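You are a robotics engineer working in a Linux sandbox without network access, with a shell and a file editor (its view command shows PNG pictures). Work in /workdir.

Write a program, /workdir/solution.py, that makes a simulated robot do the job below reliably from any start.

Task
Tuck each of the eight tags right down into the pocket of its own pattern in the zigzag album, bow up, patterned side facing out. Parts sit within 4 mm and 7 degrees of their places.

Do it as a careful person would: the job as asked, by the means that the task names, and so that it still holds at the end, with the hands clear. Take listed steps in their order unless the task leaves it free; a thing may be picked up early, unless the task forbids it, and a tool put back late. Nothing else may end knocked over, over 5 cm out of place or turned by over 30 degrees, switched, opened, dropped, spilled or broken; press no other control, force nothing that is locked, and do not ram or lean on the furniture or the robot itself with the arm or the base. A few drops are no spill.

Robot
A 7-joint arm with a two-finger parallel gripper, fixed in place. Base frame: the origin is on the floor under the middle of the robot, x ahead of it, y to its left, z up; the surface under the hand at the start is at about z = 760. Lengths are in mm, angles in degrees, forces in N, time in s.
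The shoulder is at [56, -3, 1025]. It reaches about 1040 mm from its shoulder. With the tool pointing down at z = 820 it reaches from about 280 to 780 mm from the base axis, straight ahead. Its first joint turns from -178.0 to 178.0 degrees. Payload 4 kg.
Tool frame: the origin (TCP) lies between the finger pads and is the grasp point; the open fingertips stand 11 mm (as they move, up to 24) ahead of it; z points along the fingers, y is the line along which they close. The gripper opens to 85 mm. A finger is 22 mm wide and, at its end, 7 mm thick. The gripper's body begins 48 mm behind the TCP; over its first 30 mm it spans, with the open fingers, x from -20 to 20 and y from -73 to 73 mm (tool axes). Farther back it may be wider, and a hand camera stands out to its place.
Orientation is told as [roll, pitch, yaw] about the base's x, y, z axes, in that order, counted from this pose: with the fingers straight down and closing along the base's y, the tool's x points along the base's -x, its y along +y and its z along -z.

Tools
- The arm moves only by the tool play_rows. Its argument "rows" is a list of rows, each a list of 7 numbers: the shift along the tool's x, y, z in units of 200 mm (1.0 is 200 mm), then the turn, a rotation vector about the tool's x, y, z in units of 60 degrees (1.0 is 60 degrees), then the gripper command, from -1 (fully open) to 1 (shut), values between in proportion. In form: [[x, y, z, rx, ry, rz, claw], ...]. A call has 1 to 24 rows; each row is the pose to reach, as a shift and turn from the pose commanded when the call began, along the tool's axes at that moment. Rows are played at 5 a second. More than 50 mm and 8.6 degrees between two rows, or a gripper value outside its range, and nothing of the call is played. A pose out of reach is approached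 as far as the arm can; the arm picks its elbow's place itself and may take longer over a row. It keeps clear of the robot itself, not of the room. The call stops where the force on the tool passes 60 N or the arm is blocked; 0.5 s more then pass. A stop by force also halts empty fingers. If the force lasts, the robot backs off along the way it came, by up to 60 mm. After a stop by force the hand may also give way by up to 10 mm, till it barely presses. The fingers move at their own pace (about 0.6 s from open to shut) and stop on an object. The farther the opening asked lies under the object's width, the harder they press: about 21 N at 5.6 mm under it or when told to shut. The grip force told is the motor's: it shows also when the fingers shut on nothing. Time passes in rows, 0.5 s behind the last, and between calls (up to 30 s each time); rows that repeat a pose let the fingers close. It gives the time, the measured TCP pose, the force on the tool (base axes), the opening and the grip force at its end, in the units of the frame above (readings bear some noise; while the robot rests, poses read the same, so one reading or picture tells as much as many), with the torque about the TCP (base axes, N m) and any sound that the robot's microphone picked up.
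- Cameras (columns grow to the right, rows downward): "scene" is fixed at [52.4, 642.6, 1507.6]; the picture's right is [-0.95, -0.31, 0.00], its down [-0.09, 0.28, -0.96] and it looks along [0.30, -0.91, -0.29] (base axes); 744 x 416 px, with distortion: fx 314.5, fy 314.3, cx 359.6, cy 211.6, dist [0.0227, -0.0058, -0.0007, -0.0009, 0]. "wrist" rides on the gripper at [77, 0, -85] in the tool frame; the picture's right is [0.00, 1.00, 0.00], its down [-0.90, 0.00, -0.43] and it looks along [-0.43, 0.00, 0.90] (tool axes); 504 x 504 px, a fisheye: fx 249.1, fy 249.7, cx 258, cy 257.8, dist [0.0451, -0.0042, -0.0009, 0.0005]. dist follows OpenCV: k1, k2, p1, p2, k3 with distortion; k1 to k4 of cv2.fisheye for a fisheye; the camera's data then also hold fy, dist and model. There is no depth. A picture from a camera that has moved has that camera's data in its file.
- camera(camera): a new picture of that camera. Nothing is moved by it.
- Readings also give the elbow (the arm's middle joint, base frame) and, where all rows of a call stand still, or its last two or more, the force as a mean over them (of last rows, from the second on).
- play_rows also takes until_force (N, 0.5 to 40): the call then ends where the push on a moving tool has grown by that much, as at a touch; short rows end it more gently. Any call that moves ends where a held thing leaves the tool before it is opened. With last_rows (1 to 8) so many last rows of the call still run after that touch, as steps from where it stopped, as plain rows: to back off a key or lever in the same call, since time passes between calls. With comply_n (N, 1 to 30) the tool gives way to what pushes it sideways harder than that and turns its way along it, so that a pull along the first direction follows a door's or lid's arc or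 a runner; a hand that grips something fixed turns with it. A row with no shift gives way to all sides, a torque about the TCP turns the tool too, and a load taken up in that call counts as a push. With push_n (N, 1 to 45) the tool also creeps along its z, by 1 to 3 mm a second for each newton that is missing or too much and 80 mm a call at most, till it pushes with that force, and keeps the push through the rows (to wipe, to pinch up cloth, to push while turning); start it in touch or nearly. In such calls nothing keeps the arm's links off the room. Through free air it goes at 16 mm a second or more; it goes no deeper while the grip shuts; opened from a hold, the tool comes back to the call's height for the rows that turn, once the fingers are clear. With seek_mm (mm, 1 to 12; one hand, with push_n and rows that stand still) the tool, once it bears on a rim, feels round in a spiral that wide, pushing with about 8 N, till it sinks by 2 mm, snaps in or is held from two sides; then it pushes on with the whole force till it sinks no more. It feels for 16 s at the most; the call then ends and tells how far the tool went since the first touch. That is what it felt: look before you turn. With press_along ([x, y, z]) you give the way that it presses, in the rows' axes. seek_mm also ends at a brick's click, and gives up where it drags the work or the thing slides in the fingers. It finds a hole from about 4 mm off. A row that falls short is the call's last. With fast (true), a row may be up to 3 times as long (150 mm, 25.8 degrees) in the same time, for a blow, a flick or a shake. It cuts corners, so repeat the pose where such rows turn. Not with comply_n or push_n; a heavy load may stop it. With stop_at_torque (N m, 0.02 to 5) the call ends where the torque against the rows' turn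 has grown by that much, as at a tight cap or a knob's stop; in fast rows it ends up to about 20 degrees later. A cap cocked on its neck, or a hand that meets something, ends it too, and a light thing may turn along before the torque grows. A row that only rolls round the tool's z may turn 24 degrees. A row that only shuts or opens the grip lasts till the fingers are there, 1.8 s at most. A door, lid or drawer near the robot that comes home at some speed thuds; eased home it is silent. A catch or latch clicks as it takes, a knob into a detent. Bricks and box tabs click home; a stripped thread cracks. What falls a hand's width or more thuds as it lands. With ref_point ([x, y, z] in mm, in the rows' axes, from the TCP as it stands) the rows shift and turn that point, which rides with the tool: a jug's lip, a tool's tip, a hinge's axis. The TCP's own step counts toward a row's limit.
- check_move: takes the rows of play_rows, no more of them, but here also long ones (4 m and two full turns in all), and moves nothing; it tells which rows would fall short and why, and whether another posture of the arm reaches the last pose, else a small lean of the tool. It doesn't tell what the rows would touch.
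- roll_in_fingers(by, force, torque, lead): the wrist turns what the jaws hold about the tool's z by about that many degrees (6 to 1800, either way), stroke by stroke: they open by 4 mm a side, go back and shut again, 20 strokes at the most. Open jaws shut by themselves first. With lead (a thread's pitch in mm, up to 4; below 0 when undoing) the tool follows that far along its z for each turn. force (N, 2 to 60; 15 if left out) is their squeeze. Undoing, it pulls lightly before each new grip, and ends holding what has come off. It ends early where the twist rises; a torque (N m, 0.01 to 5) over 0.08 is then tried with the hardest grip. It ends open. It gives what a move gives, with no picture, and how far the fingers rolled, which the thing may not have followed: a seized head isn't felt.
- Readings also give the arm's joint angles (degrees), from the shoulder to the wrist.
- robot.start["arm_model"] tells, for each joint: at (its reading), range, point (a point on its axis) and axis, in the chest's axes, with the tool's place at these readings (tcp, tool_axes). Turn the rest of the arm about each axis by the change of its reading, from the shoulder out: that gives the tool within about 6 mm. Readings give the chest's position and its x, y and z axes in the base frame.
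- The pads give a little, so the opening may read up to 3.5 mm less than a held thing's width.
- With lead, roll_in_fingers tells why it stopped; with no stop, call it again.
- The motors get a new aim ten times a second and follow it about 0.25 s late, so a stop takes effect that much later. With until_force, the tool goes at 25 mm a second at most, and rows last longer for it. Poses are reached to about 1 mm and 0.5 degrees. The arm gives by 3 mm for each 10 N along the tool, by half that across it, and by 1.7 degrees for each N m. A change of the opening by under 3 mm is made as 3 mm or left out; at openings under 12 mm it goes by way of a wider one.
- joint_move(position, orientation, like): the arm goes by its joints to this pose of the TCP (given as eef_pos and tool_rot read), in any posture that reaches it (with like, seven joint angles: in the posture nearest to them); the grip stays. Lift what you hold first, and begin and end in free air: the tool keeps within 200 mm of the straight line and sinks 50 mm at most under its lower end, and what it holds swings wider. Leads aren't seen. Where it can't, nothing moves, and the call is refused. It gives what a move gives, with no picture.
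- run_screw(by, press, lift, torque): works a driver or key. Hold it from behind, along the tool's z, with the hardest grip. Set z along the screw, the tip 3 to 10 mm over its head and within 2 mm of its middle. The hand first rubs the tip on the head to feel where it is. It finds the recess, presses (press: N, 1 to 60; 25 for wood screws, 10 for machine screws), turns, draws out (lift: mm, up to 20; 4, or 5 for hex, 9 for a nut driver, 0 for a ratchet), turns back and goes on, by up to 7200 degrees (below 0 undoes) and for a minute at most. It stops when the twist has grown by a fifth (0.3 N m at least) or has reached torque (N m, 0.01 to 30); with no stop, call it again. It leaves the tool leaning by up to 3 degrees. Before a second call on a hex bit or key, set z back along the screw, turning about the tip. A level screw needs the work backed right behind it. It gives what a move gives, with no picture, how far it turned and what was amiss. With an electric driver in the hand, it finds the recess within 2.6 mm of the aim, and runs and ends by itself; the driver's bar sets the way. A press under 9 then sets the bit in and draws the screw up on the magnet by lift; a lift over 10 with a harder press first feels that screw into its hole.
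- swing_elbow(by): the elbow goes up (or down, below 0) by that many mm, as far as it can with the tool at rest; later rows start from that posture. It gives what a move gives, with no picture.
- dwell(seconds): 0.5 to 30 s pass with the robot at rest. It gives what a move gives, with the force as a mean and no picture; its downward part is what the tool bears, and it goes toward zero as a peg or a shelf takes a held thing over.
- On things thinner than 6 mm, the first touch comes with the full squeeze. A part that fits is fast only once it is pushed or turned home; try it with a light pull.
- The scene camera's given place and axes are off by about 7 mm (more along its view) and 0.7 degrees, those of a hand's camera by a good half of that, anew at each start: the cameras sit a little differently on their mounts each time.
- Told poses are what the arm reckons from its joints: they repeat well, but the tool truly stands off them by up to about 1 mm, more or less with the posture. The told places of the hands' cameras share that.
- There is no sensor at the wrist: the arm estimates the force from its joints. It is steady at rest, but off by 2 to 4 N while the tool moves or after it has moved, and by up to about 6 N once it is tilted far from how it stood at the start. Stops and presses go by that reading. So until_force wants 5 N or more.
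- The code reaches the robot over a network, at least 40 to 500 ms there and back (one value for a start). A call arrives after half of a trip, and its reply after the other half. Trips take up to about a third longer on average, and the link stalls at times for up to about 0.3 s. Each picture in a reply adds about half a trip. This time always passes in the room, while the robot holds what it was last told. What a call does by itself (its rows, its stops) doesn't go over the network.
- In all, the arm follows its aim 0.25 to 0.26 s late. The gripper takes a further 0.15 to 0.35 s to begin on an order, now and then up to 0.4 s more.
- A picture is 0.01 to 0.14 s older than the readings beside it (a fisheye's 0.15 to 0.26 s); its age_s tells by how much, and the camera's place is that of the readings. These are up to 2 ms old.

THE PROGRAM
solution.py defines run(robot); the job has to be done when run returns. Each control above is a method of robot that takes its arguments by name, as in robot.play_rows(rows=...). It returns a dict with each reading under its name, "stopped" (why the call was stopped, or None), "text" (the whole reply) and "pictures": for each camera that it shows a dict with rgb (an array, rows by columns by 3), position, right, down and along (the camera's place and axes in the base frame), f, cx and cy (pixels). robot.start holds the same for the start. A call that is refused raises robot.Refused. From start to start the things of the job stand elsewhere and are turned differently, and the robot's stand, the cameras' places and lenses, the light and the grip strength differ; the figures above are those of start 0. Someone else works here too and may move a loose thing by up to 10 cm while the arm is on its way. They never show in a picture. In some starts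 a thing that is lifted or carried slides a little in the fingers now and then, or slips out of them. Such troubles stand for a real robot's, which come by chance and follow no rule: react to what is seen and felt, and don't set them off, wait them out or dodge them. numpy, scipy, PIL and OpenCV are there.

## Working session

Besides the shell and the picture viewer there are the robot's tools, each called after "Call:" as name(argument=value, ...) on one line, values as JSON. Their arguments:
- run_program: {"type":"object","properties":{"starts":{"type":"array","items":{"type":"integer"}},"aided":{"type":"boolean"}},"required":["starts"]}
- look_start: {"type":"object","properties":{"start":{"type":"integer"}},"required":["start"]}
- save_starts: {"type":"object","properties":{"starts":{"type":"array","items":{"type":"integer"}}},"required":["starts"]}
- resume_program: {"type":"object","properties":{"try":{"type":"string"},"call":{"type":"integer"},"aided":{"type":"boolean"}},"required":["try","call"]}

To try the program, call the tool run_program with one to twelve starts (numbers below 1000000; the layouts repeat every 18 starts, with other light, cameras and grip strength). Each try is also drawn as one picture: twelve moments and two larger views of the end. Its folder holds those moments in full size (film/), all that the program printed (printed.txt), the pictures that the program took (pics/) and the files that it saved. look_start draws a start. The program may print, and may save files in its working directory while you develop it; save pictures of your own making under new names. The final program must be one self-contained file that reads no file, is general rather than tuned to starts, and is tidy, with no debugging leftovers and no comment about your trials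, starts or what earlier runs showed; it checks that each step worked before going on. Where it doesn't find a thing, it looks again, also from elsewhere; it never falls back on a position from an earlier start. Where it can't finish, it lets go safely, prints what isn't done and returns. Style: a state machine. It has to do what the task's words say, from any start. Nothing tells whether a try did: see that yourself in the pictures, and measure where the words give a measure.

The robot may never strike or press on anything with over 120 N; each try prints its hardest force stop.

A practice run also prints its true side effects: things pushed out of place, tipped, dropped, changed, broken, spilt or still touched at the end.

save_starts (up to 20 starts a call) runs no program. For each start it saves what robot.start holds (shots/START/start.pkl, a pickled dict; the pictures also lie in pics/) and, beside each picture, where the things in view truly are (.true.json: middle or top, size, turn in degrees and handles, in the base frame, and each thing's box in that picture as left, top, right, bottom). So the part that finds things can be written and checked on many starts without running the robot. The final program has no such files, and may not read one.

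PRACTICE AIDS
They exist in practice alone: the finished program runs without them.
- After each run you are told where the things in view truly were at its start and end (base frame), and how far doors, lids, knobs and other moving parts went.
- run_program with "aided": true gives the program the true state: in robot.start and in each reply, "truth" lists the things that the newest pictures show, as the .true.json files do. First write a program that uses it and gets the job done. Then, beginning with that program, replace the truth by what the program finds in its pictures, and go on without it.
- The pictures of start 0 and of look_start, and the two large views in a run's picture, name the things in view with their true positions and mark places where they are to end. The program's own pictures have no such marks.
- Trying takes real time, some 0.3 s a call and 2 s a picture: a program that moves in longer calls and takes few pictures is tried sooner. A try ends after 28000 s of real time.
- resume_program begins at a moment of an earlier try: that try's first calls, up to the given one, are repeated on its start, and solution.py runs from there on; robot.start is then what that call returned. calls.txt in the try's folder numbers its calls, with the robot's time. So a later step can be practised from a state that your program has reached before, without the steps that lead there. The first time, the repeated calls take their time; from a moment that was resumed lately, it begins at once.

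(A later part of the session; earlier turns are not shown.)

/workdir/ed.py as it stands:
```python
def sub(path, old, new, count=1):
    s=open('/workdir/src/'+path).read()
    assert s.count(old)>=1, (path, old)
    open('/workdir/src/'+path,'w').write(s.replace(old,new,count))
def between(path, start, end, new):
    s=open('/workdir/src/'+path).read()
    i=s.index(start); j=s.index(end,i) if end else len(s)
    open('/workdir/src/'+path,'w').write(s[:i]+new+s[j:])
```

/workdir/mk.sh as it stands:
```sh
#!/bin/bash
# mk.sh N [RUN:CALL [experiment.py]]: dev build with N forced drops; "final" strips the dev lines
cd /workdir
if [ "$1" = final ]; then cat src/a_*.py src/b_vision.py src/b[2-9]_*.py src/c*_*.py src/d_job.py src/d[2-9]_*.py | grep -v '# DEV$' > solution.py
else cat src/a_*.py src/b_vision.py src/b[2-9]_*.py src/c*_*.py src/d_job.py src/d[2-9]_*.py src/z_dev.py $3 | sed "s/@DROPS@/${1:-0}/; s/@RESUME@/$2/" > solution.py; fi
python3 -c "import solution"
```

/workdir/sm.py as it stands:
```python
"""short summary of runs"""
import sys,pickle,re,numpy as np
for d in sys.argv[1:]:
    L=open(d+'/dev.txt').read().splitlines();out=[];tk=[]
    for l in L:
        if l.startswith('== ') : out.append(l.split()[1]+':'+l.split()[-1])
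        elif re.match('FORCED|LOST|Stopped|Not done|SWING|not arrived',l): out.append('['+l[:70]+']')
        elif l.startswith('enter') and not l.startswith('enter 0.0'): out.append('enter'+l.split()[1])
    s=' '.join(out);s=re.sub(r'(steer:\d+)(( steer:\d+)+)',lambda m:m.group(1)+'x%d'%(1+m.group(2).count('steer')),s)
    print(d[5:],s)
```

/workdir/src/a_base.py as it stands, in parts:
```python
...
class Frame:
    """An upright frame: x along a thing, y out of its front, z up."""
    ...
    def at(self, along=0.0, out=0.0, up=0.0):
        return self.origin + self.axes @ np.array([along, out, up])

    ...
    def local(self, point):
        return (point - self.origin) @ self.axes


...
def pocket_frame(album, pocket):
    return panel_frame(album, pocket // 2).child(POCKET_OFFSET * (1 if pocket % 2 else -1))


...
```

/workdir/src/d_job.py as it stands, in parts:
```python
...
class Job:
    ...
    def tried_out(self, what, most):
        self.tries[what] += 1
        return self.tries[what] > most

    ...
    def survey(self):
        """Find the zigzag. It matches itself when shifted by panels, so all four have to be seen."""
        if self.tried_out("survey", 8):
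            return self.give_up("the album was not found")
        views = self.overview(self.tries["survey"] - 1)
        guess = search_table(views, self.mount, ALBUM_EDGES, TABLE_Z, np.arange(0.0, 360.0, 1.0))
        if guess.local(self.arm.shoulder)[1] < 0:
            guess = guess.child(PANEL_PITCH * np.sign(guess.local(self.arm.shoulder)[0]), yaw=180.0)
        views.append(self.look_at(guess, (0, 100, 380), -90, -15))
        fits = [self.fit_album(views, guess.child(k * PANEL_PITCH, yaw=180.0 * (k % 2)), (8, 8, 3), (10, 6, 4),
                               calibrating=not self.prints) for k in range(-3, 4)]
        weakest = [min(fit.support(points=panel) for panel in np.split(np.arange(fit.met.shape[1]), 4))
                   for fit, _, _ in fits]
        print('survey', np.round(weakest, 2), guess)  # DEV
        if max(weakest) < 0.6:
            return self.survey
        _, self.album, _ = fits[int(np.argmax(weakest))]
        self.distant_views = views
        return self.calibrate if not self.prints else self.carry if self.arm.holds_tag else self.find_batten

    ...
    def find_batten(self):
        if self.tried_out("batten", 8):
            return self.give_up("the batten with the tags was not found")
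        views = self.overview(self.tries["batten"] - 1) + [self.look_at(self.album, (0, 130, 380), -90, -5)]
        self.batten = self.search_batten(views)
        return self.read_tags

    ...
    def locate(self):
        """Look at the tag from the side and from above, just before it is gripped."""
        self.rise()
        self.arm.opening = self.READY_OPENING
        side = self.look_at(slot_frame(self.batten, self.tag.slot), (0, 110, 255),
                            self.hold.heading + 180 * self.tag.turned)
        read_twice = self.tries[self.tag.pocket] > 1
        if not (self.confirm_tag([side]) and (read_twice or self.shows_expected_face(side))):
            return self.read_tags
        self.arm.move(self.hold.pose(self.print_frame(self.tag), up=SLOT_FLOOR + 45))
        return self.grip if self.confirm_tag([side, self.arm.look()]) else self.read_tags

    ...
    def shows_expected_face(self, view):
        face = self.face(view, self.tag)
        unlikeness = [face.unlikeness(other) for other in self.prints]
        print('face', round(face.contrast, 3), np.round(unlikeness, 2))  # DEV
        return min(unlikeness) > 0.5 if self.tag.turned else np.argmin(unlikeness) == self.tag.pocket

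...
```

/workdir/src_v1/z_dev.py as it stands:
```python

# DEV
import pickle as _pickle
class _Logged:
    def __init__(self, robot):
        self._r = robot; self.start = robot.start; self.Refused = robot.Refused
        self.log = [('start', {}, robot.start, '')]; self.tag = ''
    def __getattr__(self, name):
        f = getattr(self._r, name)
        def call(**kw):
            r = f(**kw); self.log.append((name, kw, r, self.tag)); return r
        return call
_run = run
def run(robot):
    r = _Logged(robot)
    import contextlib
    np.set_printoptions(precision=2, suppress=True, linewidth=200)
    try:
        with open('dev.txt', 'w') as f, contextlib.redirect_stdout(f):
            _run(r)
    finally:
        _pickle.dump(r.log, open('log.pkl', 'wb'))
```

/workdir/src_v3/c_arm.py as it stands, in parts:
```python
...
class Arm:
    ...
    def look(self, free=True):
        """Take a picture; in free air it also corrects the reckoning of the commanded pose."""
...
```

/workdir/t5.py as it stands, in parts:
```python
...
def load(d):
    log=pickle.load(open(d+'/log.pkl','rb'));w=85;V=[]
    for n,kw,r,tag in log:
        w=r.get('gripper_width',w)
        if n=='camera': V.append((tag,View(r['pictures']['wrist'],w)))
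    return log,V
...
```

```bash
cd /workdir && python3 sm.py runs/024_start*; for s in 12 13; do grep -A8 "FORCED MOVE" runs/024_start$s/dev.txt | cut -c1-170; done; ./mk.sh -2 && echo built
```

```text
024_start12 read_tags:20 enter2.5 enter-2.5 [FORCED MOVE batten locate [-33.4  -28.27] 6.2720125554509725] read_tags:133 find_batten:142 read_tags:149 inspect:214 finish:223
024_start13 read_tags:20 [FORCED MOVE batten locate [-46.73   8.  ] -3.5990506620139584] read_tags:89 inspect:193 finish:203
FORCED MOVE batten locate [-33.4  -28.27] 6.2720125554509725
confirm [0.] [0.12] [-0.1 -2.5 -2.2  0.   0. ]
== read_tags after call 133
read [0.   0.1  0.26 0.12 0.05 0.24 0.02 0.02] Frame(origin=array([508.88, -55.89, 760.24]), yaw=58.90760250131486) [-0.   7.8 -4.1  0.4 -1.  -1.8  0.8 -1. ]
match [] 
== find_batten after call 142
== read_tags after call 149
read [0.66 0.08 0.78 0.05 0.77 0.02 0.   0.02] Frame(origin=array([505.8 , -17.39, 760.24]), yaw=51.41208743006938) [-2.   9.7  2.2 -7.7  2.9 -0.8 -0.   2.9]
match [(0, False, 2), (2, False, 1), (4, True, 0)] [0.1  0.05 0.26]
FORCED MOVE batten locate [-46.73   8.  ] -3.5990506620139584
confirm [0.   0.41 0.27] [0.14] [ 0.1  2.9  1.5  0.  -0.  -1.9  1.5  1.9 -1.6]
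== read_tags after call 89
read [0.17 1.   1.   0.89 0.08 0.9  0.05 0.93] Frame(origin=array([454.31, -97.63, 760.09]), yaw=46.57499782367669) [ 3.9 -2.8 -2.8  3.  -8.7  3.1 -8.2  3.4]
match [(1, False, 2), (2, True, 4), (3, False, 1), (5, True, 0), (7, False, 3)] [0.1  0.29 0.07 0.31 0.25]
choose 2 4 Hold(heading=0.0, lean=0.0, slide=0.0)
confirm [0.91 1.   1.  ] [0.63] [ 0.8 -0.7  0.1 -0.1  0.5 -0.1  0.5  0.2  0.4]
confirm [0.88 0.82 0.9 ] [0.63 0.5 ] [-0.1 -0.1 -0.  -0.   0.5  0.1 -0.2 -0.  -0.2]
slide 1.25
built
```

```bash
cd /workdir && python3 - <<'E'
from ed import *
sub('d_job.py','''self.shows_expected_face(side))):
            return self.read_tags''','''self.shows_expected_face(side))):
            return self.find_batten''')
sub('d_job.py','''self.arm.look()]) else self.read_tags''','''self.arm.look()]) else self.find_batten''')
sub('d_job.py','''        if self.tried_out("batten", 8):''','''        if self.tried_out("batten", 12):''')
print('ok')
E
./mk.sh -2 && echo built
```

```text
ok
built
```

Call:
run_program(starts=[14,15,16], aided=true)

```text
start 14: the program ran to its end; ended at 239 s after 162 calls; force stops 0; side effects: none; picture: runs/025_start14/film.png
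truly, at the start (base frame, mm): teal pocket tag middle [535.0, 67.0, 822.0], turned -132.0 degrees; pink pocket tag middle [462.0, -8.0, 822.0], turned -132.0 degrees; yellow pocket tag middle [600.0, 148.0, 822.0], turned -132.0 degrees; black pocket tag middle [393.0, -86.0, 822.0], turned 48.0 degrees; purple pocket tag middle [569.0, 106.0, 822.0], turned -132.0 degrees; green pocket tag middle [359.0, -124.0, 822.0], turned -132.0 degrees; red pocket tag middle [431.0, -50.0, 822.0], turned -132.0 degrees; blue pocket tag middle [500.0, 28.0, 822.0], turned 48.0 degrees; metal table lamp middle [696.0, -364.0, 1081.0], turned -135.0 degrees; album cover middle [460.0, -462.0, 822.0], turned to 139.3 degrees (shut 0.0, open 194.0); pocket album middle [598.0, -102.0, 812.0], turned -135.0 degrees; lamp button middle [650.0, -376.0, 789.0], slid to -0.0 (shut 0.0, open 4.0); lamp shade middle [696.0, -364.0, 1289.0], turned to 0.0 degrees (shut 0.0, open 360.0); slotted batten middle [481.0, 10.0, 773.0], turned -132.0 degrees; dotted tag middle [419.0, -605.0, 840.0], turned -135.0 degrees; scrapbook album middle [412.0, -641.0, 822.0], turned -135.0 degrees
truly, at the end (base frame, mm): teal pocket tag middle [740.0, 17.0, 844.0], turned -154.0 degrees; pink pocket tag middle [693.0, -6.0, 844.0], turned -154.0 degrees; yellow pocket tag middle [652.0, -44.0, 844.0], turned -118.0 degrees; black pocket tag middle [627.0, -93.0, 844.0], turned -118.0 degrees; purple pocket tag middle [571.0, 104.0, 822.0], turned -132.0 degrees; green pocket tag middle [359.0, -125.0, 822.0], turned -132.0 degrees; red pocket tag middle [432.0, -51.0, 822.0], turned -132.0 degrees; blue pocket tag middle [501.0, 27.0, 822.0], turned 48.0 degrees; slotted batten middle [482.0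, 9.0, 773.0], turned -132.0 degrees; pocket album middle [600.0, -105.0, 812.0], turned -136.0 degrees; metal table lamp cord middle [914.0, -3.0, 769.0]
truly, parts that move: album cover turns from 0 (shut) to 194 (open) degrees: 139.3 at the start, 139.3 to 139.3 on the way, 139.3 at the end; lamp button slides from 0 (shut) to 4 (open) mm: -0 at the start, -0 to -0 on the way, -0 at the end; lamp shade turns from 0 (shut) to 360 (open) degrees: 0 at the start, 0 to 0 on the way, 0 at the end; pink page turns from 0 (shut) to 186 (open) degrees: 10.6 at the start, 10.6 to 10.6 on the way, 10.6 at the end

start 15: the program ran to its end; ended at 322 s after 206 calls; force stops 0; side effects: none; picture: runs/025_start15/film.png
truly, at the start (base frame, mm): teal pocket tag middle [620.0, -93.0, 822.0], turned -129.0 degrees; pink pocket tag middle [551.0, -171.0, 822.0], turned -129.0 degrees; yellow pocket tag middle [681.0, -9.0, 822.0], turned -129.0 degrees; black pocket tag middle [486.0, -252.0, 822.0], turned 51.0 degrees; purple pocket tag middle [653.0, -52.0, 822.0], turned -129.0 degrees; green pocket tag middle [453.0, -292.0, 822.0], turned -129.0 degrees; red pocket tag middle [522.0, -214.0, 822.0], turned -129.0 degrees; blue pocket tag middle [588.0, -133.0, 822.0], turned 51.0 degrees; slotted batten middle [569.0, -152.0, 773.0], turned -129.0 degrees; pocket album middle [668.0, -244.0, 812.0], turned -135.0 degrees; album cover middle [531.0, -604.0, 822.0], turned to 139.3 degrees (shut 0.0, open 194.0)
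truly, at the end (base frame, mm): teal pocket tag middle [808.0, -123.0, 844.0], turned -153.0 degrees; pink pocket tag middle [763.0, -147.0, 844.0], turned -153.0 degrees; yellow pocket tag middle [723.0, -187.0, 844.0], turned -117.0 degrees; black pocket tag middle [698.0, -235.0, 844.0], turned -117.0 degrees; purple pocket tag middle [661.0, -274.0, 844.0], turned -154.0 degrees; green pocket tag middle [612.0, -297.0, 844.0], turned -154.0 degrees; red pocket tag middle [571.0, -338.0, 844.0], turned -117.0 degrees; blue pocket tag middle [546.0, -387.0, 844.0], turned -117.0 degrees; pocket album middle [672.0, -247.0, 812.0], turned -135.0 degrees; slotted batten middle [569.0, -152.0, 773.0], turned -129.0 degrees; metal table lamp cord middle [985.0, -144.0, 769.0]; metal table lamp middle [767.0, -506.0, 1081.0], turned -135.0 degrees
truly, parts that move: album cover turns from 0 (shut) to 194 (open) degrees: 139.3 at the start, 139.3 to 139.3 on the way, 139.3 at the end; lamp shade turns from 0 (shut) to 360 (open) degrees: 0 at the start, 0 to 0 on the way, 0 at the end; lamp button slides from 0 (shut) to 4 (open) mm: -0 at the start, -0 to -0 on the way, -0 at the end; pink page turns from 0 (shut) to 186 (open) degrees: 10.6 at the start, 10.6 to 10.6 on the way, 10.6 at the end; gold dotted page turns from 0 (shut) to 178 (open) degrees: 3.2 at the start, 3.2 to 3.2 on the way, 3.2 at the end; teal page turns from 0 (shut) to 182 (open) degrees: 6.8 at the start, 6.8 to 6.8 on the way, 6.8 at the end

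start 16: the program ran to its end; ended at 356 s after 199 calls; force stops 0; side effects: none; picture: runs/025_start16/film.png
truly, at the start (base frame, mm): teal pocket tag middle [525.0, -33.0, 822.0], turned -139.0 degrees; pink pocket tag middle [444.0, -98.0, 822.0], turned -139.0 degrees; yellow pocket tag middle [600.0, 39.0, 822.0], turned -139.0 degrees; black pocket tag middle [366.0, -167.0, 822.0], turned 41.0 degrees; purple pocket tag middle [565.0, 1.0, 822.0], turned -139.0 degrees; green pocket tag middle [327.0, -201.0, 822.0], turned -139.0 degrees; red pocket tag middle [408.0, -136.0, 822.0], turned -139.0 degrees; blue pocket tag middle [486.0, -68.0, 822.0], turned 41.0 degrees; album cover middle [460.0, -533.0, 822.0], turned to 139.3 degrees (shut 0.0, open 194.0); dotted tag middle [419.0, -676.0, 840.0], turned -135.0 degrees; slotted batten middle [465.0, -83.0, 773.0], turned -139.0 degrees; metal table lamp middle [696.0, -435.0, 1081.0], turned -135.0 degrees; pink page middle [399.0, -698.0, 820.0], turned to 10.6 degrees (shut 0.0, open 186.0); scrapbook album middle [412.0, -712.0, 822.0], turned -135.0 degrees; teal page middle [402.0, -710.0, 823.0], turned to 6.8 degrees (shut 0.0, open 182.0); pocket album middle [598.0, -173.0, 812.0], turned -135.0 degrees
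truly, at the end (base frame, mm): teal pocket tag middle [738.0, -51.0, 844.0], turned -153.0 degrees; pink pocket tag middle [689.0, -75.0, 844.0], turned -153.0 degrees; yellow pocket tag middle [649.0, -114.0, 844.0], turned -117.0 degrees; black pocket tag middle [624.0, -162.0, 844.0], turned -117.0 degrees; purple pocket tag middle [587.0, -201.0, 844.0], turned -153.0 degrees; green pocket tag middle [539.0, -226.0, 844.0], turned -153.0 degrees; red pocket tag middle [500.0, -265.0, 844.0], turned -117.0 degrees; blue pocket tag middle [474.0, -313.0, 844.0], turned -118.0 degrees; pocket album middle [599.0, -175.0, 812.0], turned -135.0 degrees; slotted batten middle [465.0, -83.0, 773.0], turned -139.0 degrees; metal table lamp cord middle [914.0, -73.0, 769.0]; metal table lamp middle [696.0, -435.0, 1081.0], turned -135.0 degrees
truly, parts that move: album cover turns from 0 (shut) to 194 (open) degrees: 139.3 at the start, 139.3 to 139.3 on the way, 139.3 at the end; pink page turns from 0 (shut) to 186 (open) degrees: 10.6 at the start, 10.6 to 10.6 on the way, 10.6 at the end; teal page turns from 0 (shut) to 182 (open) degrees: 6.8 at the start, 6.8 to 6.8 on the way, 6.8 at the end; lamp shade turns from 0 (shut) to 360 (open) degrees: 0 at the start, 0 to 0 on the way, 0 at the end; lamp button slides from 0 (shut) to 4 (open) mm: -0 at the start, -0 to -0 on the way, -0 at the end
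```

```bash
cd /workdir && python3 sm.py runs/025_start*; for s in 14 15 16; do grep -A9 "FORCED MOVE" runs/025_start$s/dev.txt | cut -c1-170; done
```

```text
025_start14 read_tags:20 [FORCED MOVE album locate [ 84.78 -12.48] 5.9152767467808225] finish:156 [Stopped: the album was not found] [Not done: 4 of the 8 pockets have no tag.]
025_start15 read_tags:20 enter2.5 enter-2.5 [FORCED MOVE album locate [ 53.81 -36.17] 4.373951732382258] inspect:195 finish:205
025_start16 read_tags:20 [FORCED MOVE album locate [ 43.88 -41.48] 3.5943740073919415] inspect:188 finish:198
FORCED MOVE album locate [ 84.78 -12.48] 5.9152767467808225
confirm [0.88] [0.84] [-0.8  0.1 -0.2 -0.3  0.3]
face 0.1 [1.11 1.32 1.3  0.27 1.14 1.61 1.22 1.37]
confirm [0.85] [0.84 0.59] [-0.  -0.1  0.1 -0.4 -0.4]
slide -0.5
album from lift 0.27 45 [-2.58 -2.94  0.43]
survey [0.   0.   0.   0.06 0.06 0.44 0.  ] Frame(origin=array([ 444., -258.,  760.]), yaw=44.0)
survey [0. 0. 0. 0. 0. 0. 0.] Frame(origin=array([471., -21., 760.]), yaw=65.0)
survey [0.  0.  0.  0.5 0.  0.  0. ] Frame(origin=array([ 600., -105.,  760.]), yaw=43.0)
survey [0.   0.   0.   0.58 0.   0.   0.  ] Frame(origin=array([ 603., -105.,  760.]), yaw=44.0)
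FORCED MOVE album locate [ 53.81 -36.17] 4.373951732382258
confirm [0.91 0.81 0.88] [0.74] [ 1.2 -0.7  0.1 -0.7  0.1  0.1 -0.1  0.6 -0.1]
face 0.114 [1.53 0.52 1.52 1.15 1.4  1.38 0.12 1.45]
confirm [0.59 0.64 0.76] [0.76 0.55] [ 0.5  0.1 -0.1  0.1 -1.1 -0.1 -0.7  0.1 -0.1]
slide -0.1354782835561963
album from lift 0.0 44 [0. 0. 0.]
survey [0.   0.   0.   0.88 0.22 0.   0.  ] Frame(origin=array([ 664.38, -244.99,  760.  ]), yaw=404.0)
slide 5.773368234517065
align 0.97 33 [-0.39 -0.23  0.14] [-8.0, 54.8, 19.2, 36.1, -20.7, 81.4, -133.7] [-1.9, 2.0, -1.1]
enter 0.0 35.3 [-0.1, 0.4, -0.6] 
FORCED MOVE album locate [ 43.88 -41.48] 3.5943740073919415
confirm [0.88 1.   0.97] [0.81] [-0.3 -0.9 -0.1  0.   0.2  0.4  0.2  0.7  0.7]
face 0.027 [1.14 1.23 1.11 0.98 0.9  1.34 1.25 1.37]
confirm [0.85 0.62 0.77] [0.81 0.65] [-0.1 -0.2 -0.2  0.1  0.4  0.4 -0.8  0.3 -0.7]
slide -1.25
album from lift 0.0 26 [0. 0. 0.]
survey [0.  0.  0.  0.8 0.  0.  0. ] Frame(origin=array([ 597., -174.,  760.]), yaw=46.0)
slide 0.5
align 1.0 34 [-0.12  0.09 -0.07] [13.9, 51.9, 70.3, 67.7, -48.9, 86.6, -70.8] [-3.4, 1.0, 2.0]
enter 0.0 35.4 [-2.2, 1.6, 2.6] 
```

```bash
cd /workdir && python3 - <<'E'
from ed import *
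sub('d_job.py','''        if max(weakest) < 0.6:
''','''        if max(weakest) < (0.33 if self.tucked else 0.6):  # tucked tags hide a part of the edges
''')
print('ok')
E
./mk.sh final && echo built; grep -c "DEV\|print(" solution.py; grep -n "print(" solution.py; awk 'length>120' solution.py | wc -l; cat > unused.py <<'E'
import ast,re,collections
src=open('solution.py').read();t=ast.parse(src)
names=set()
for n in ast.walk(t):
    if isinstance(n,(ast.FunctionDef,ast.ClassDef)): names.add(n.name)
    if isinstance(n,ast.Name) and isinstance(n.ctx,ast.Store): names.add(n.id)
    if isinstance(n,ast.Attribute) and isinstance(n.ctx,ast.Store): names.add(n.attr)
    if isinstance(n,ast.alias): names.add(n.asname or n.name)
loads=collections.Counter([n.id for n in ast.walk(t) if isinstance(n,ast.Name) and isinstance(n.ctx,ast.Load)]+[n.attr for n in ast.walk(t) if isinstance(n,ast.Attribute) and isinstance(n.ctx,ast.Load)])
print('never read:',[n for n in names if not loads[n]])
for f in ast.walk(t):
    if isinstance(f,ast.FunctionDef):
        st={n.id for n in ast.walk(f) if isinstance(n,ast.Name) and isinstance(n.ctx,ast.Store)}|{a.arg for a in f.args.args}
        ld={n.id for n in ast.walk(f) if isinstance(n,ast.Name) and isinstance(n.ctx,ast.Load)}
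        if st-ld-{'_','self'}: print(f.name,st-ld-{'_','self'})
E
python3 unused.py; grep -n -B1 -A1 '^$' solution.py | grep -c . ; python3 - <<'E'
import re
s=open('/workdir/solution.py').read()
print([s[:m.start()].count('\n') for m in re.finditer(r'\n{4,}',s)])
E
```

```text
ok
built
3
833:            print("Stopped:", self.trouble)
835:            print(f"Not done: {COUNT - len(self.tucked)} of the {COUNT} pockets have no tag.")
837:            print("Not done: the batten is not back in its place.")
0
never read: ['_', '__init__']
765
[400]
```

```bash
cd /workdir && sed -n 396,406p solution.py; python3 - <<'E'
s=open('/workdir/src/b2_pattern.py').read().rstrip('\n')+'\n'; open('/workdir/src/b2_pattern.py','w').write(s)
s=open('/workdir/src/b3_held.py').read().lstrip('\n'); open('/workdir/src/b3_held.py','w').write('\n\n'+s)
E
./mk.sh final; python3 - <<'E'
import re
s=open('/workdir/solution.py').read()
print([s[:m.start()].count('\n') for m in re.finditer(r'\n{4,}',s)], 'truth' in s, 'open(' in s)
E
cp solution.py final_v1.py
```

```text
    def unlikeness(self, other):
        """0 for the same print, towards 1 for another, whatever the light."""
        rows, columns = (np.array(self.shade.shape) - 28) // 2
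        middle = self.shade[rows:rows + 28, columns:columns + 28]
        print_match = cv2.matchTemplate(other.shade, middle, cv2.TM_CCOEFF_NORMED).max()
        return 1.0 - float(print_match) + float(np.linalg.norm(self.hue - other.hue))



def slide_in_fingers(view, mount, hold):
    """How far a held tag has slid down from `hold`; None if that isn't seen.
[] False False
```

Call:
run_program(starts=[200,201,202,203,204,205])

```text
start 200: the program ran to its end; ended at 305 s after 191 calls; force stops 0; side effects: none; picture: runs/026_start200/film.png
truly, at the start (base frame, mm): teal pocket tag middle [692.0, 0.0, 822.0], turned -137.0 degrees; pink pocket tag middle [613.0, -67.0, 822.0], turned -137.0 degrees; yellow pocket tag middle [764.0, 75.0, 822.0], turned -137.0 degrees; black pocket tag middle [537.0, -138.0, 822.0], turned 43.0 degrees; purple pocket tag middle [730.0, 35.0, 822.0], turned -137.0 degrees; green pocket tag middle [499.0, -174.0, 822.0], turned -137.0 degrees; red pocket tag middle [578.0, -107.0, 822.0], turned -137.0 degrees; blue pocket tag middle [654.0, -36.0, 822.0], turned 43.0 degrees; slotted batten middle [633.0, -52.0, 773.0], turned -137.0 degrees; pocket album middle [704.0, -138.0, 812.0], turned -135.0 degrees; metal table lamp middle [802.0, -400.0, 1081.0], turned -135.0 degrees; album cover middle [566.0, -497.0, 822.0], turned to 139.3 degrees (shut 0.0, open 194.0); lamp shade middle [802.0, -400.0, 1289.0], turned to 0.0 degrees (shut 0.0, open 360.0)
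truly, at the end (base frame, mm): teal pocket tag middle [844.0, -18.0, 844.0], turned -153.0 degrees; pink pocket tag middle [798.0, -41.0, 844.0], turned -153.0 degrees; yellow pocket tag middle [757.0, -80.0, 844.0], turned -117.0 degrees; black pocket tag middle [733.0, -129.0, 844.0], turned -117.0 degrees; purple pocket tag middle [695.0, -166.0, 844.0], turned -153.0 degrees; green pocket tag middle [647.0, -192.0, 844.0], turned -153.0 degrees; red pocket tag middle [606.0, -231.0, 844.0], turned -117.0 degrees; blue pocket tag middle [582.0, -278.0, 844.0], turned -117.0 degrees; slotted batten middle [632.0, -51.0, 773.0], turned -137.0 degrees; pocket album middle [707.0, -141.0, 812.0], turned -135.0 degrees; metal table lamp cord middle [1020.0, -38.0, 769.0]; metal table lamp middle [802.0, -400.0, 1081.0], turned -135.0 degrees
truly, parts that move: album cover turns from 0 (shut) to 194 (open) degrees: 139.3 at the start, 139.3 to 139.3 on the way, 139.3 at the end; lamp shade turns from 0 (shut) to 360 (open) degrees: 0 at the start, 0 to 0 on the way, 0 at the end; lamp button slides from 0 (shut) to 4 (open) mm: -0 at the start, -0 to -0 on the way, -0 at the end; pink page turns from 0 (shut) to 186 (open) degrees: 10.6 at the start, 10.6 to 10.6 on the way, 10.6 at the end

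start 201: the program ran to its end; ended at 359 s after 229 calls; force stops 0; side effects: none; picture: runs/026_start201/film.png
truly, at the start (base frame, mm): teal pocket tag middle [570.0, -67.0, 822.0], turned -138.0 degrees; pink pocket tag middle [489.0, -133.0, 822.0], turned -138.0 degrees; yellow pocket tag middle [644.0, 5.0, 822.0], turned -138.0 degrees; black pocket tag middle [411.0, -202.0, 822.0], turned 42.0 degrees; purple pocket tag middle [609.0, -33.0, 822.0], turned -138.0 degrees; green pocket tag middle [372.0, -236.0, 822.0], turned -138.0 degrees; red pocket tag middle [453.0, -171.0, 822.0], turned -138.0 degrees; blue pocket tag middle [531.0, -102.0, 822.0], turned 42.0 degrees
truly, at the end (base frame, mm): teal pocket tag middle [738.0, -53.0, 844.0], turned -153.0 degrees; pink pocket tag middle [691.0, -78.0, 844.0], turned -153.0 degrees; yellow pocket tag middle [651.0, -117.0, 844.0], turned -117.0 degrees; black pocket tag middle [628.0, -164.0, 844.0], turned -117.0 degrees; purple pocket tag middle [589.0, -203.0, 844.0], turned -154.0 degrees; green pocket tag middle [541.0, -226.0, 844.0], turned -153.0 degrees; red pocket tag middle [500.0, -268.0, 844.0], turned -117.0 degrees; blue pocket tag middle [476.0, -315.0, 844.0], turned -117.0 degrees; pocket album middle [600.0, -177.0, 812.0], turned -135.0 degrees; slotted batten middle [510.0, -117.0, 773.0], turned -139.0 degrees; metal table lamp cord middle [914.0, -73.0, 769.0]; metal table lamp middle [696.0, -435.0, 1081.0], turned -135.0 degrees
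truly, parts that move: lamp shade turns from 0 (shut) to 360 (open) degrees: 0 at the start, 0 to 0 on the way, 0 at the end; lamp button slides from 0 (shut) to 4 (open) mm: -0 at the start, -0 to -0 on the way, -0 at the end; album cover turns from 0 (shut) to 194 (open) degrees: 139.3 at the start, 139.3 to 139.3 on the way, 139.3 at the end; pink page turns from 0 (shut) to 186 (open) degrees: 10.6 at the start, 10.6 to 10.6 on the way, 10.6 at the end; teal page turns from 0 (shut) to 182 (open) degrees: 6.8 at the start, 6.8 to 6.8 on the way, 6.8 at the end

start 202: the program ran to its end; ended at 361 s after 192 calls; force stops 0; side effects: none; picture: runs/026_start202/film.png
truly, at the start (base frame, mm): teal pocket tag middle [661.0, -75.0, 822.0], turned -137.0 degrees; pink pocket tag middle [582.0, -142.0, 822.0], turned -137.0 degrees; yellow pocket tag middle [734.0, 0.0, 822.0], turned -137.0 degrees; black pocket tag middle [506.0, -213.0, 822.0], turned 43.0 degrees; purple pocket tag middle [699.0, -39.0, 822.0], turned -137.0 degrees; green pocket tag middle [468.0, -249.0, 822.0], turned -137.0 degrees; red pocket tag middle [548.0, -181.0, 822.0], turned -137.0 degrees; blue pocket tag middle [624.0, -110.0, 822.0], turned 43.0 degrees; album cover middle [566.0, -568.0, 822.0], turned to 139.3 degrees (shut 0.0, open 194.0)
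truly, at the end (base frame, mm): teal pocket tag middle [844.0, -85.0, 844.0], turned -153.0 degrees; pink pocket tag middle [795.0, -110.0, 844.0], turned -153.0 degrees; yellow pocket tag middle [756.0, -151.0, 844.0], turned -117.0 degrees; black pocket tag middle [731.0, -199.0, 844.0], turned -117.0 degrees; purple pocket tag middle [693.0, -236.0, 844.0], turned -153.0 degrees; green pocket tag middle [645.0, -260.0, 844.0], turned -153.0 degrees; red pocket tag middle [604.0, -301.0, 844.0], turned -117.0 degrees; blue pocket tag middle [579.0, -349.0, 844.0], turned -117.0 degrees; pocket album middle [705.0, -210.0, 812.0], turned -135.0 degrees; slotted batten middle [603.0, -127.0, 773.0], turned -137.0 degrees; metal table lamp cord middle [1020.0, -109.0, 769.0]; metal table lamp middle [802.0, -470.0, 1081.0], turned -135.0 degrees
truly, parts that move: album cover turns from 0 (shut) to 194 (open) degrees: 139.3 at the start, 139.3 to 139.3 on the way, 139.3 at the end; lamp shade turns from 0 (shut) to 360 (open) degrees: 0 at the start, 0 to 0 on the way, 0 at the end; lamp button slides from 0 (shut) to 4 (open) mm: -0 at the start, -0 to -0 on the way, -0 at the end; pink page turns from 0 (shut) to 186 (open) degrees: 10.6 at the start, 10.6 to 10.6 on the way, 10.6 at the end

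start 203: the program ran to its end; ended at 373 s after 214 calls; force stops 0; side effects: none; picture: runs/026_start203/film.png
truly, at the start (base frame, mm): teal pocket tag middle [506.0, 0.0, 822.0], turned -135.0 degrees; pink pocket tag middle [430.0, -71.0, 822.0], turned -135.0 degrees; yellow pocket tag middle [576.0, 77.0, 822.0], turned -135.0 degrees; black pocket tag middle [357.0, -145.0, 822.0], turned 45.0 degrees; purple pocket tag middle [543.0, 37.0, 822.0], turned -135.0 degrees; green pocket tag middle [320.0, -182.0, 822.0], turned -135.0 degrees; red pocket tag middle [397.0, -111.0, 822.0], turned -135.0 degrees; blue pocket tag middle [470.0, -37.0, 822.0], turned 45.0 degrees; slotted batten middle [450.0, -54.0, 773.0], turned -135.0 degrees; pocket album middle [562.0, -138.0, 812.0], turned -135.0 degrees
truly, at the end (base frame, mm): teal pocket tag middle [704.0, -18.0, 844.0], turned -153.0 degrees; pink pocket tag middle [657.0, -43.0, 844.0], turned -153.0 degrees; yellow pocket tag middle [617.0, -81.0, 844.0], turned -117.0 degrees; black pocket tag middle [592.0, -131.0, 844.0], turned -117.0 degrees; purple pocket tag middle [555.0, -167.0, 844.0], turned -153.0 degrees; green pocket tag middle [506.0, -192.0, 844.0], turned -153.0 degrees; red pocket tag middle [466.0, -231.0, 844.0], turned -118.0 degrees; blue pocket tag middle [440.0, -279.0, 844.0], turned -117.0 degrees; pocket album middle [566.0, -141.0, 812.0], turned -135.0 degrees; slotted batten middle [449.0, -54.0, 773.0], turned -135.0 degrees; metal table lamp cord middle [879.0, -38.0, 769.0]; metal table lamp middle [661.0, -400.0, 1081.0], turned -135.0 degrees; metal table lamp plug middle [1052.0, 203.0, 880.0], turned -45.0 degrees
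truly, parts that move: lamp shade turns from 0 (shut) to 360 (open) degrees: 0 at the start, 0 to 0 on the way, 0 at the end; lamp button slides from 0 (shut) to 4 (open) mm: -0 at the start, -0 to -0 on the way, -0 at the end; album cover turns from 0 (shut) to 194 (open) degrees: 139.3 at the start, 139.3 to 139.3 on the way, 139.3 at the end; pink page turns from 0 (shut) to 186 (open) degrees: 10.6 at the start, 10.6 to 10.6 on the way, 10.6 at the end

start 204: the program ran to its end; ended at 300 s after 192 calls; force stops 0; side effects: none; picture: runs/026_start204/film.png
truly, at the start (base frame, mm): teal pocket tag middle [540.0, -104.0, 822.0], turned -132.0 degrees; pink pocket tag middle [467.0, -178.0, 822.0], turned -132.0 degrees; yellow pocket tag middle [606.0, -23.0, 822.0], turned -132.0 degrees; black pocket tag middle [398.0, -255.0, 822.0], turned 48.0 degrees; purple pocket tag middle [575.0, -65.0, 822.0], turned -132.0 degrees; green pocket tag middle [363.0, -294.0, 822.0], turned -132.0 degrees; red pocket tag middle [436.0, -220.0, 822.0], turned -132.0 degrees; blue pocket tag middle [506.0, -142.0, 822.0], turned 48.0 degrees; slotted batten middle [486.0, -160.0, 773.0], turned -132.0 degrees
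truly, at the end (base frame, mm): teal pocket tag middle [738.0, -122.0, 844.0], turned -153.0 degrees; pink pocket tag middle [690.0, -146.0, 844.0], turned -153.0 degrees; yellow pocket tag middle [651.0, -186.0, 844.0], turned -117.0 degrees; black pocket tag middle [626.0, -235.0, 844.0], turned -118.0 degrees; purple pocket tag middle [588.0, -272.0, 844.0], turned -153.0 degrees; green pocket tag middle [541.0, -296.0, 844.0], turned -154.0 degrees; red pocket tag middle [499.0, -335.0, 844.0], turned -117.0 degrees; blue pocket tag middle [474.0, -383.0, 844.0], turned -118.0 degrees; pocket album middle [599.0, -246.0, 812.0], turned -135.0 degrees; slotted batten middle [486.0, -160.0, 773.0], turned -132.0 degrees; metal table lamp cord middle [914.0, -144.0, 769.0]; metal table lamp middle [696.0, -506.0, 1081.0], turned -135.0 degrees
truly, parts that move: lamp shade turns from 0 (shut) to 360 (open) degrees: 0 at the start, 0 to 0 on the way, 0 at the end; lamp button slides from 0 (shut) to 4 (open) mm: -0 at the start, -0 to -0 on the way, -0 at the end; album cover turns from 0 (shut) to 194 (open) degrees: 139.3 at the start, 139.3 to 139.3 on the way, 139.3 at the end; pink page turns from 0 (shut) to 186 (open) degrees: 10.6 at the start, 10.6 to 10.6 on the way, 10.6 at the end

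start 205: the program ran to its end; ended at 316 s after 191 calls; force stops 0; side effects: none; picture: runs/026_start205/film.png
truly, at the start (base frame, mm): teal pocket tag middle [608.0, 51.0, 822.0], turned -137.0 degrees; pink pocket tag middle [528.0, -16.0, 822.0], turned -137.0 degrees; yellow pocket tag middle [681.0, 126.0, 822.0], turned -137.0 degrees; black pocket tag middle [452.0, -87.0, 822.0], turned 43.0 degrees; purple pocket tag middle [646.0, 87.0, 822.0], turned -137.0 degrees; green pocket tag middle [414.0, -122.0, 822.0], turned -137.0 degrees; red pocket tag middle [494.0, -55.0, 822.0], turned -137.0 degrees; blue pocket tag middle [570.0, 16.0, 822.0], turned 43.0 degrees; slotted batten middle [549.0, 0.0, 773.0], turned -137.0 degrees; pocket album middle [668.0, -102.0, 812.0], turned -135.0 degrees; metal table lamp middle [767.0, -364.0, 1081.0], turned -135.0 degrees; album cover middle [531.0, -462.0, 822.0], turned to 139.3 degrees (shut 0.0, open 194.0); lamp shade middle [767.0, -364.0, 1289.0], turned to 0.0 degrees (shut 0.0, open 360.0)
truly, at the end (base frame, mm): teal pocket tag middle [809.0, 20.0, 844.0], turned -153.0 degrees; pink pocket tag middle [762.0, -5.0, 844.0], turned -153.0 degrees; yellow pocket tag middle [722.0, -45.0, 844.0], turned -117.0 degrees; black pocket tag middle [696.0, -92.0, 844.0], turned -117.0 degrees; purple pocket tag middle [659.0, -131.0, 844.0], turned -153.0 degrees; green pocket tag middle [611.0, -154.0, 844.0], turned -153.0 degrees; red pocket tag middle [571.0, -194.0, 844.0], turned -117.0 degrees; blue pocket tag middle [547.0, -242.0, 844.0], turned -117.0 degrees; pocket album middle [671.0, -104.0, 812.0], turned -135.0 degrees; slotted batten middle [549.0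, 0.0, 773.0], turned -137.0 degrees; metal table lamp cord middle [985.0, -3.0, 769.0]; metal table lamp middle [767.0, -364.0, 1081.0], turned -135.0 degrees
truly, parts that move: album cover turns from 0 (shut) to 194 (open) degrees: 139.3 at the start, 139.3 to 139.3 on the way, 139.3 at the end; lamp shade turns from 0 (shut) to 360 (open) degrees: 0 at the start, 0 to 0 on the way, 0 at the end; lamp button slides from 0 (shut) to 4 (open) mm: -0 at the start, -0 to -0 on the way, -0 at the end; pink page turns from 0 (shut) to 186 (open) degrees: 10.6 at the start, 10.6 to 10.6 on the way, 10.6 at the end
```

View /workdir/runs/026_start201/film.png

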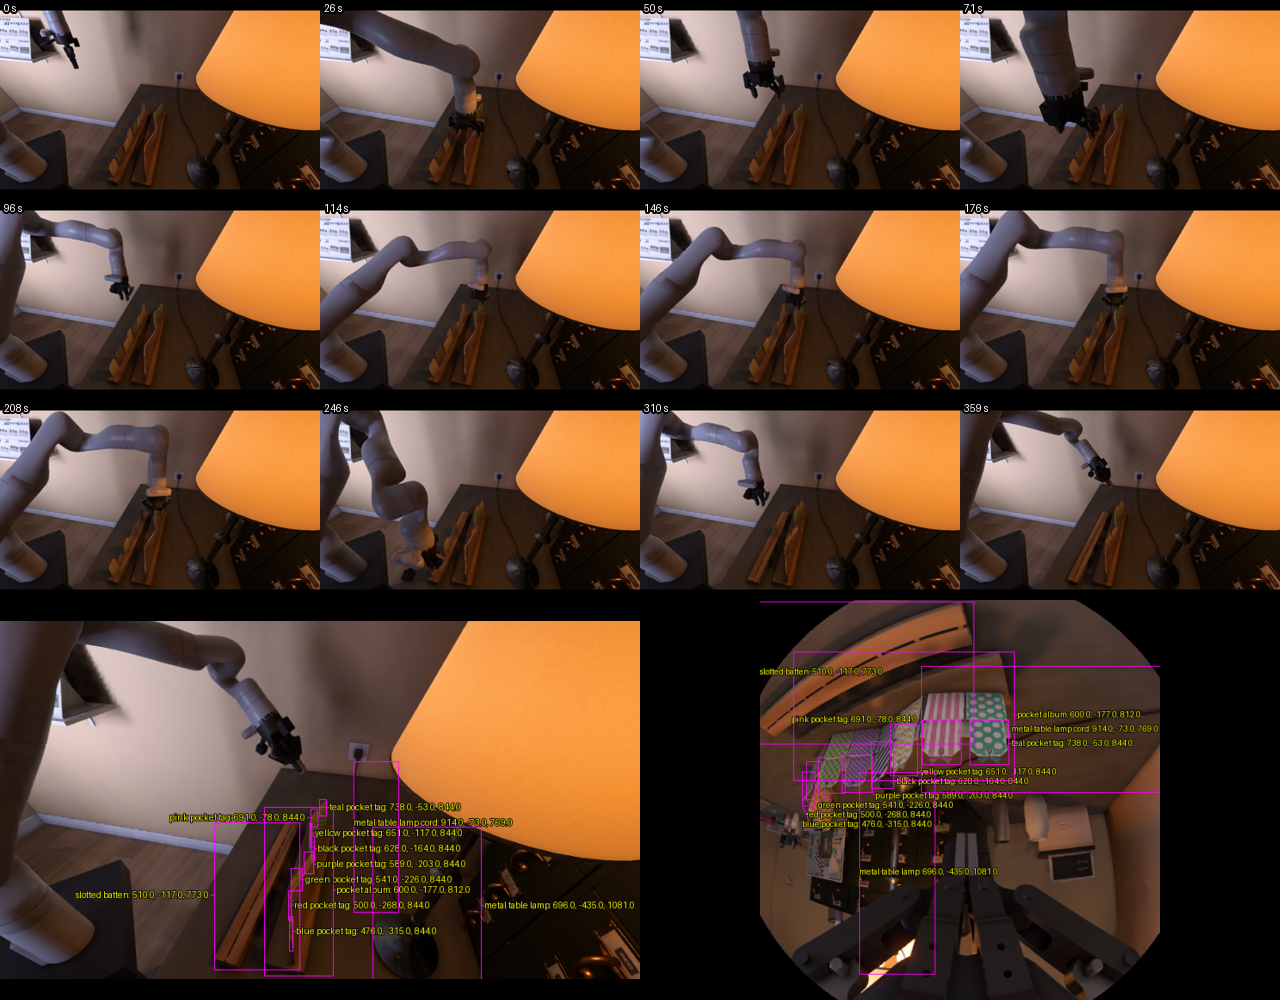

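```bash
cd /workdir && for d in runs/026_*; do echo $d $(cat $d/printed.txt | head -3); done; ls runs/026_start201; head -5 runs/026_start201/calls.txt | cut -c1-200; grep -i -c "thud\|left the" runs/026_*/calls.txt
```

```text
runs/026_start200
runs/026_start201
runs/026_start202
runs/026_start203
runs/026_start204
runs/026_start205
calls.txt
film
film.png
pics
printed.txt
solution.py
1 2.7 s play_rows
2 12.3 s joint_move
3 14.3 s play_rows
4 14.4 s camera
5 16.8 s play_rows
runs/026_start200/calls.txt:0
runs/026_start201/calls.txt:0
runs/026_start202/calls.txt:0
runs/026_start203/calls.txt:0
runs/026_start204/calls.txt:0
runs/026_start205/calls.txt:0
```

```bash
cd /workdir && cat > t27.py <<'E'
import pickle,glob,numpy as np,sys
import final_v1 as S
order=['blue','red','green','purple','black','yellow','pink','teal']
A=[]
for d in sorted(sum((glob.glob('runs/%s_*'%r) for r in sys.argv[1:]),[])):
    log=pickle.load(open(d+'/log.pkl','rb'));T={}
    for e in log:
        for t in e[2].get('truth',[]) or []: T[t['name']]=t
    al=T['pocket album'];alb=S.Frame(np.array([*al['centre'][:2],760.]),al['yaw']+180)
    off=np.mean([alb.local(np.array(T[c+' pocket tag']['centre']))-alb.local(S.pocket_frame(alb,p).at(0,2.5,84)) for p,c in enumerate(order)],0)
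    row=[]
    for p,c in enumerate(order):
        t=T[c+' pocket tag'];f=S.pocket_frame(alb,p);l=f.local(np.array(t['centre']))-(0,2.5,84)
        if abs(l[2])<5: row.append([*l,(t['yaw']+180-f.yaw+180)%360-180,t['tilt']])
    row=np.array(row);A+=list(row)
    print(d[5:],len(row),'max |along| %.1f out %.1f..%.1f z %.1f..%.1f yaw %.1f tilt %.1f'%(abs(row[:,0]).max(),row[:,1].min(),row[:,1].max(),row[:,2].min(),row[:,2].max(),abs(row[:,3]).max(),row[:,4].max()))
A=np.array(A);print(len(A),'along sd',A[:,0].std().round(2),'out mean',A[:,1].mean().round(2)); print(T['teal pocket tag'],T['pocket album'])
E
python3 t27.py 019 022 024 025
```

```text
019_start0 8 max |along| 2.5 out -4.1..-2.9 z -0.0..0.0 yaw 0.0 tilt 1.0
019_start1 8 max |along| 1.5 out -4.5..-2.7 z -0.0..0.0 yaw 1.0 tilt 1.0
019_start2 8 max |along| 1.6 out -5.1..-3.1 z -0.0..0.0 yaw 1.0 tilt 1.0Traceback (most recent call last):
  File "/workdir/t27.py", line 16, in <module>
    print(d[5:],len(row),'max |along| %.1f out %.1f..%.1f z %.1f..%.1f yaw %.1f tilt %.1f'%(abs(row[:,0]).max(),row[:,1].min(),row[:,1].max(),row[:,2].min(),row[:,2].max(),abs(row[:,3]).max(),row[:,4].max()))
                                                                                                ~~~^^^^^
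IndexError: too many indices for array: array is 1-dimensional, but 2 were indexed
```

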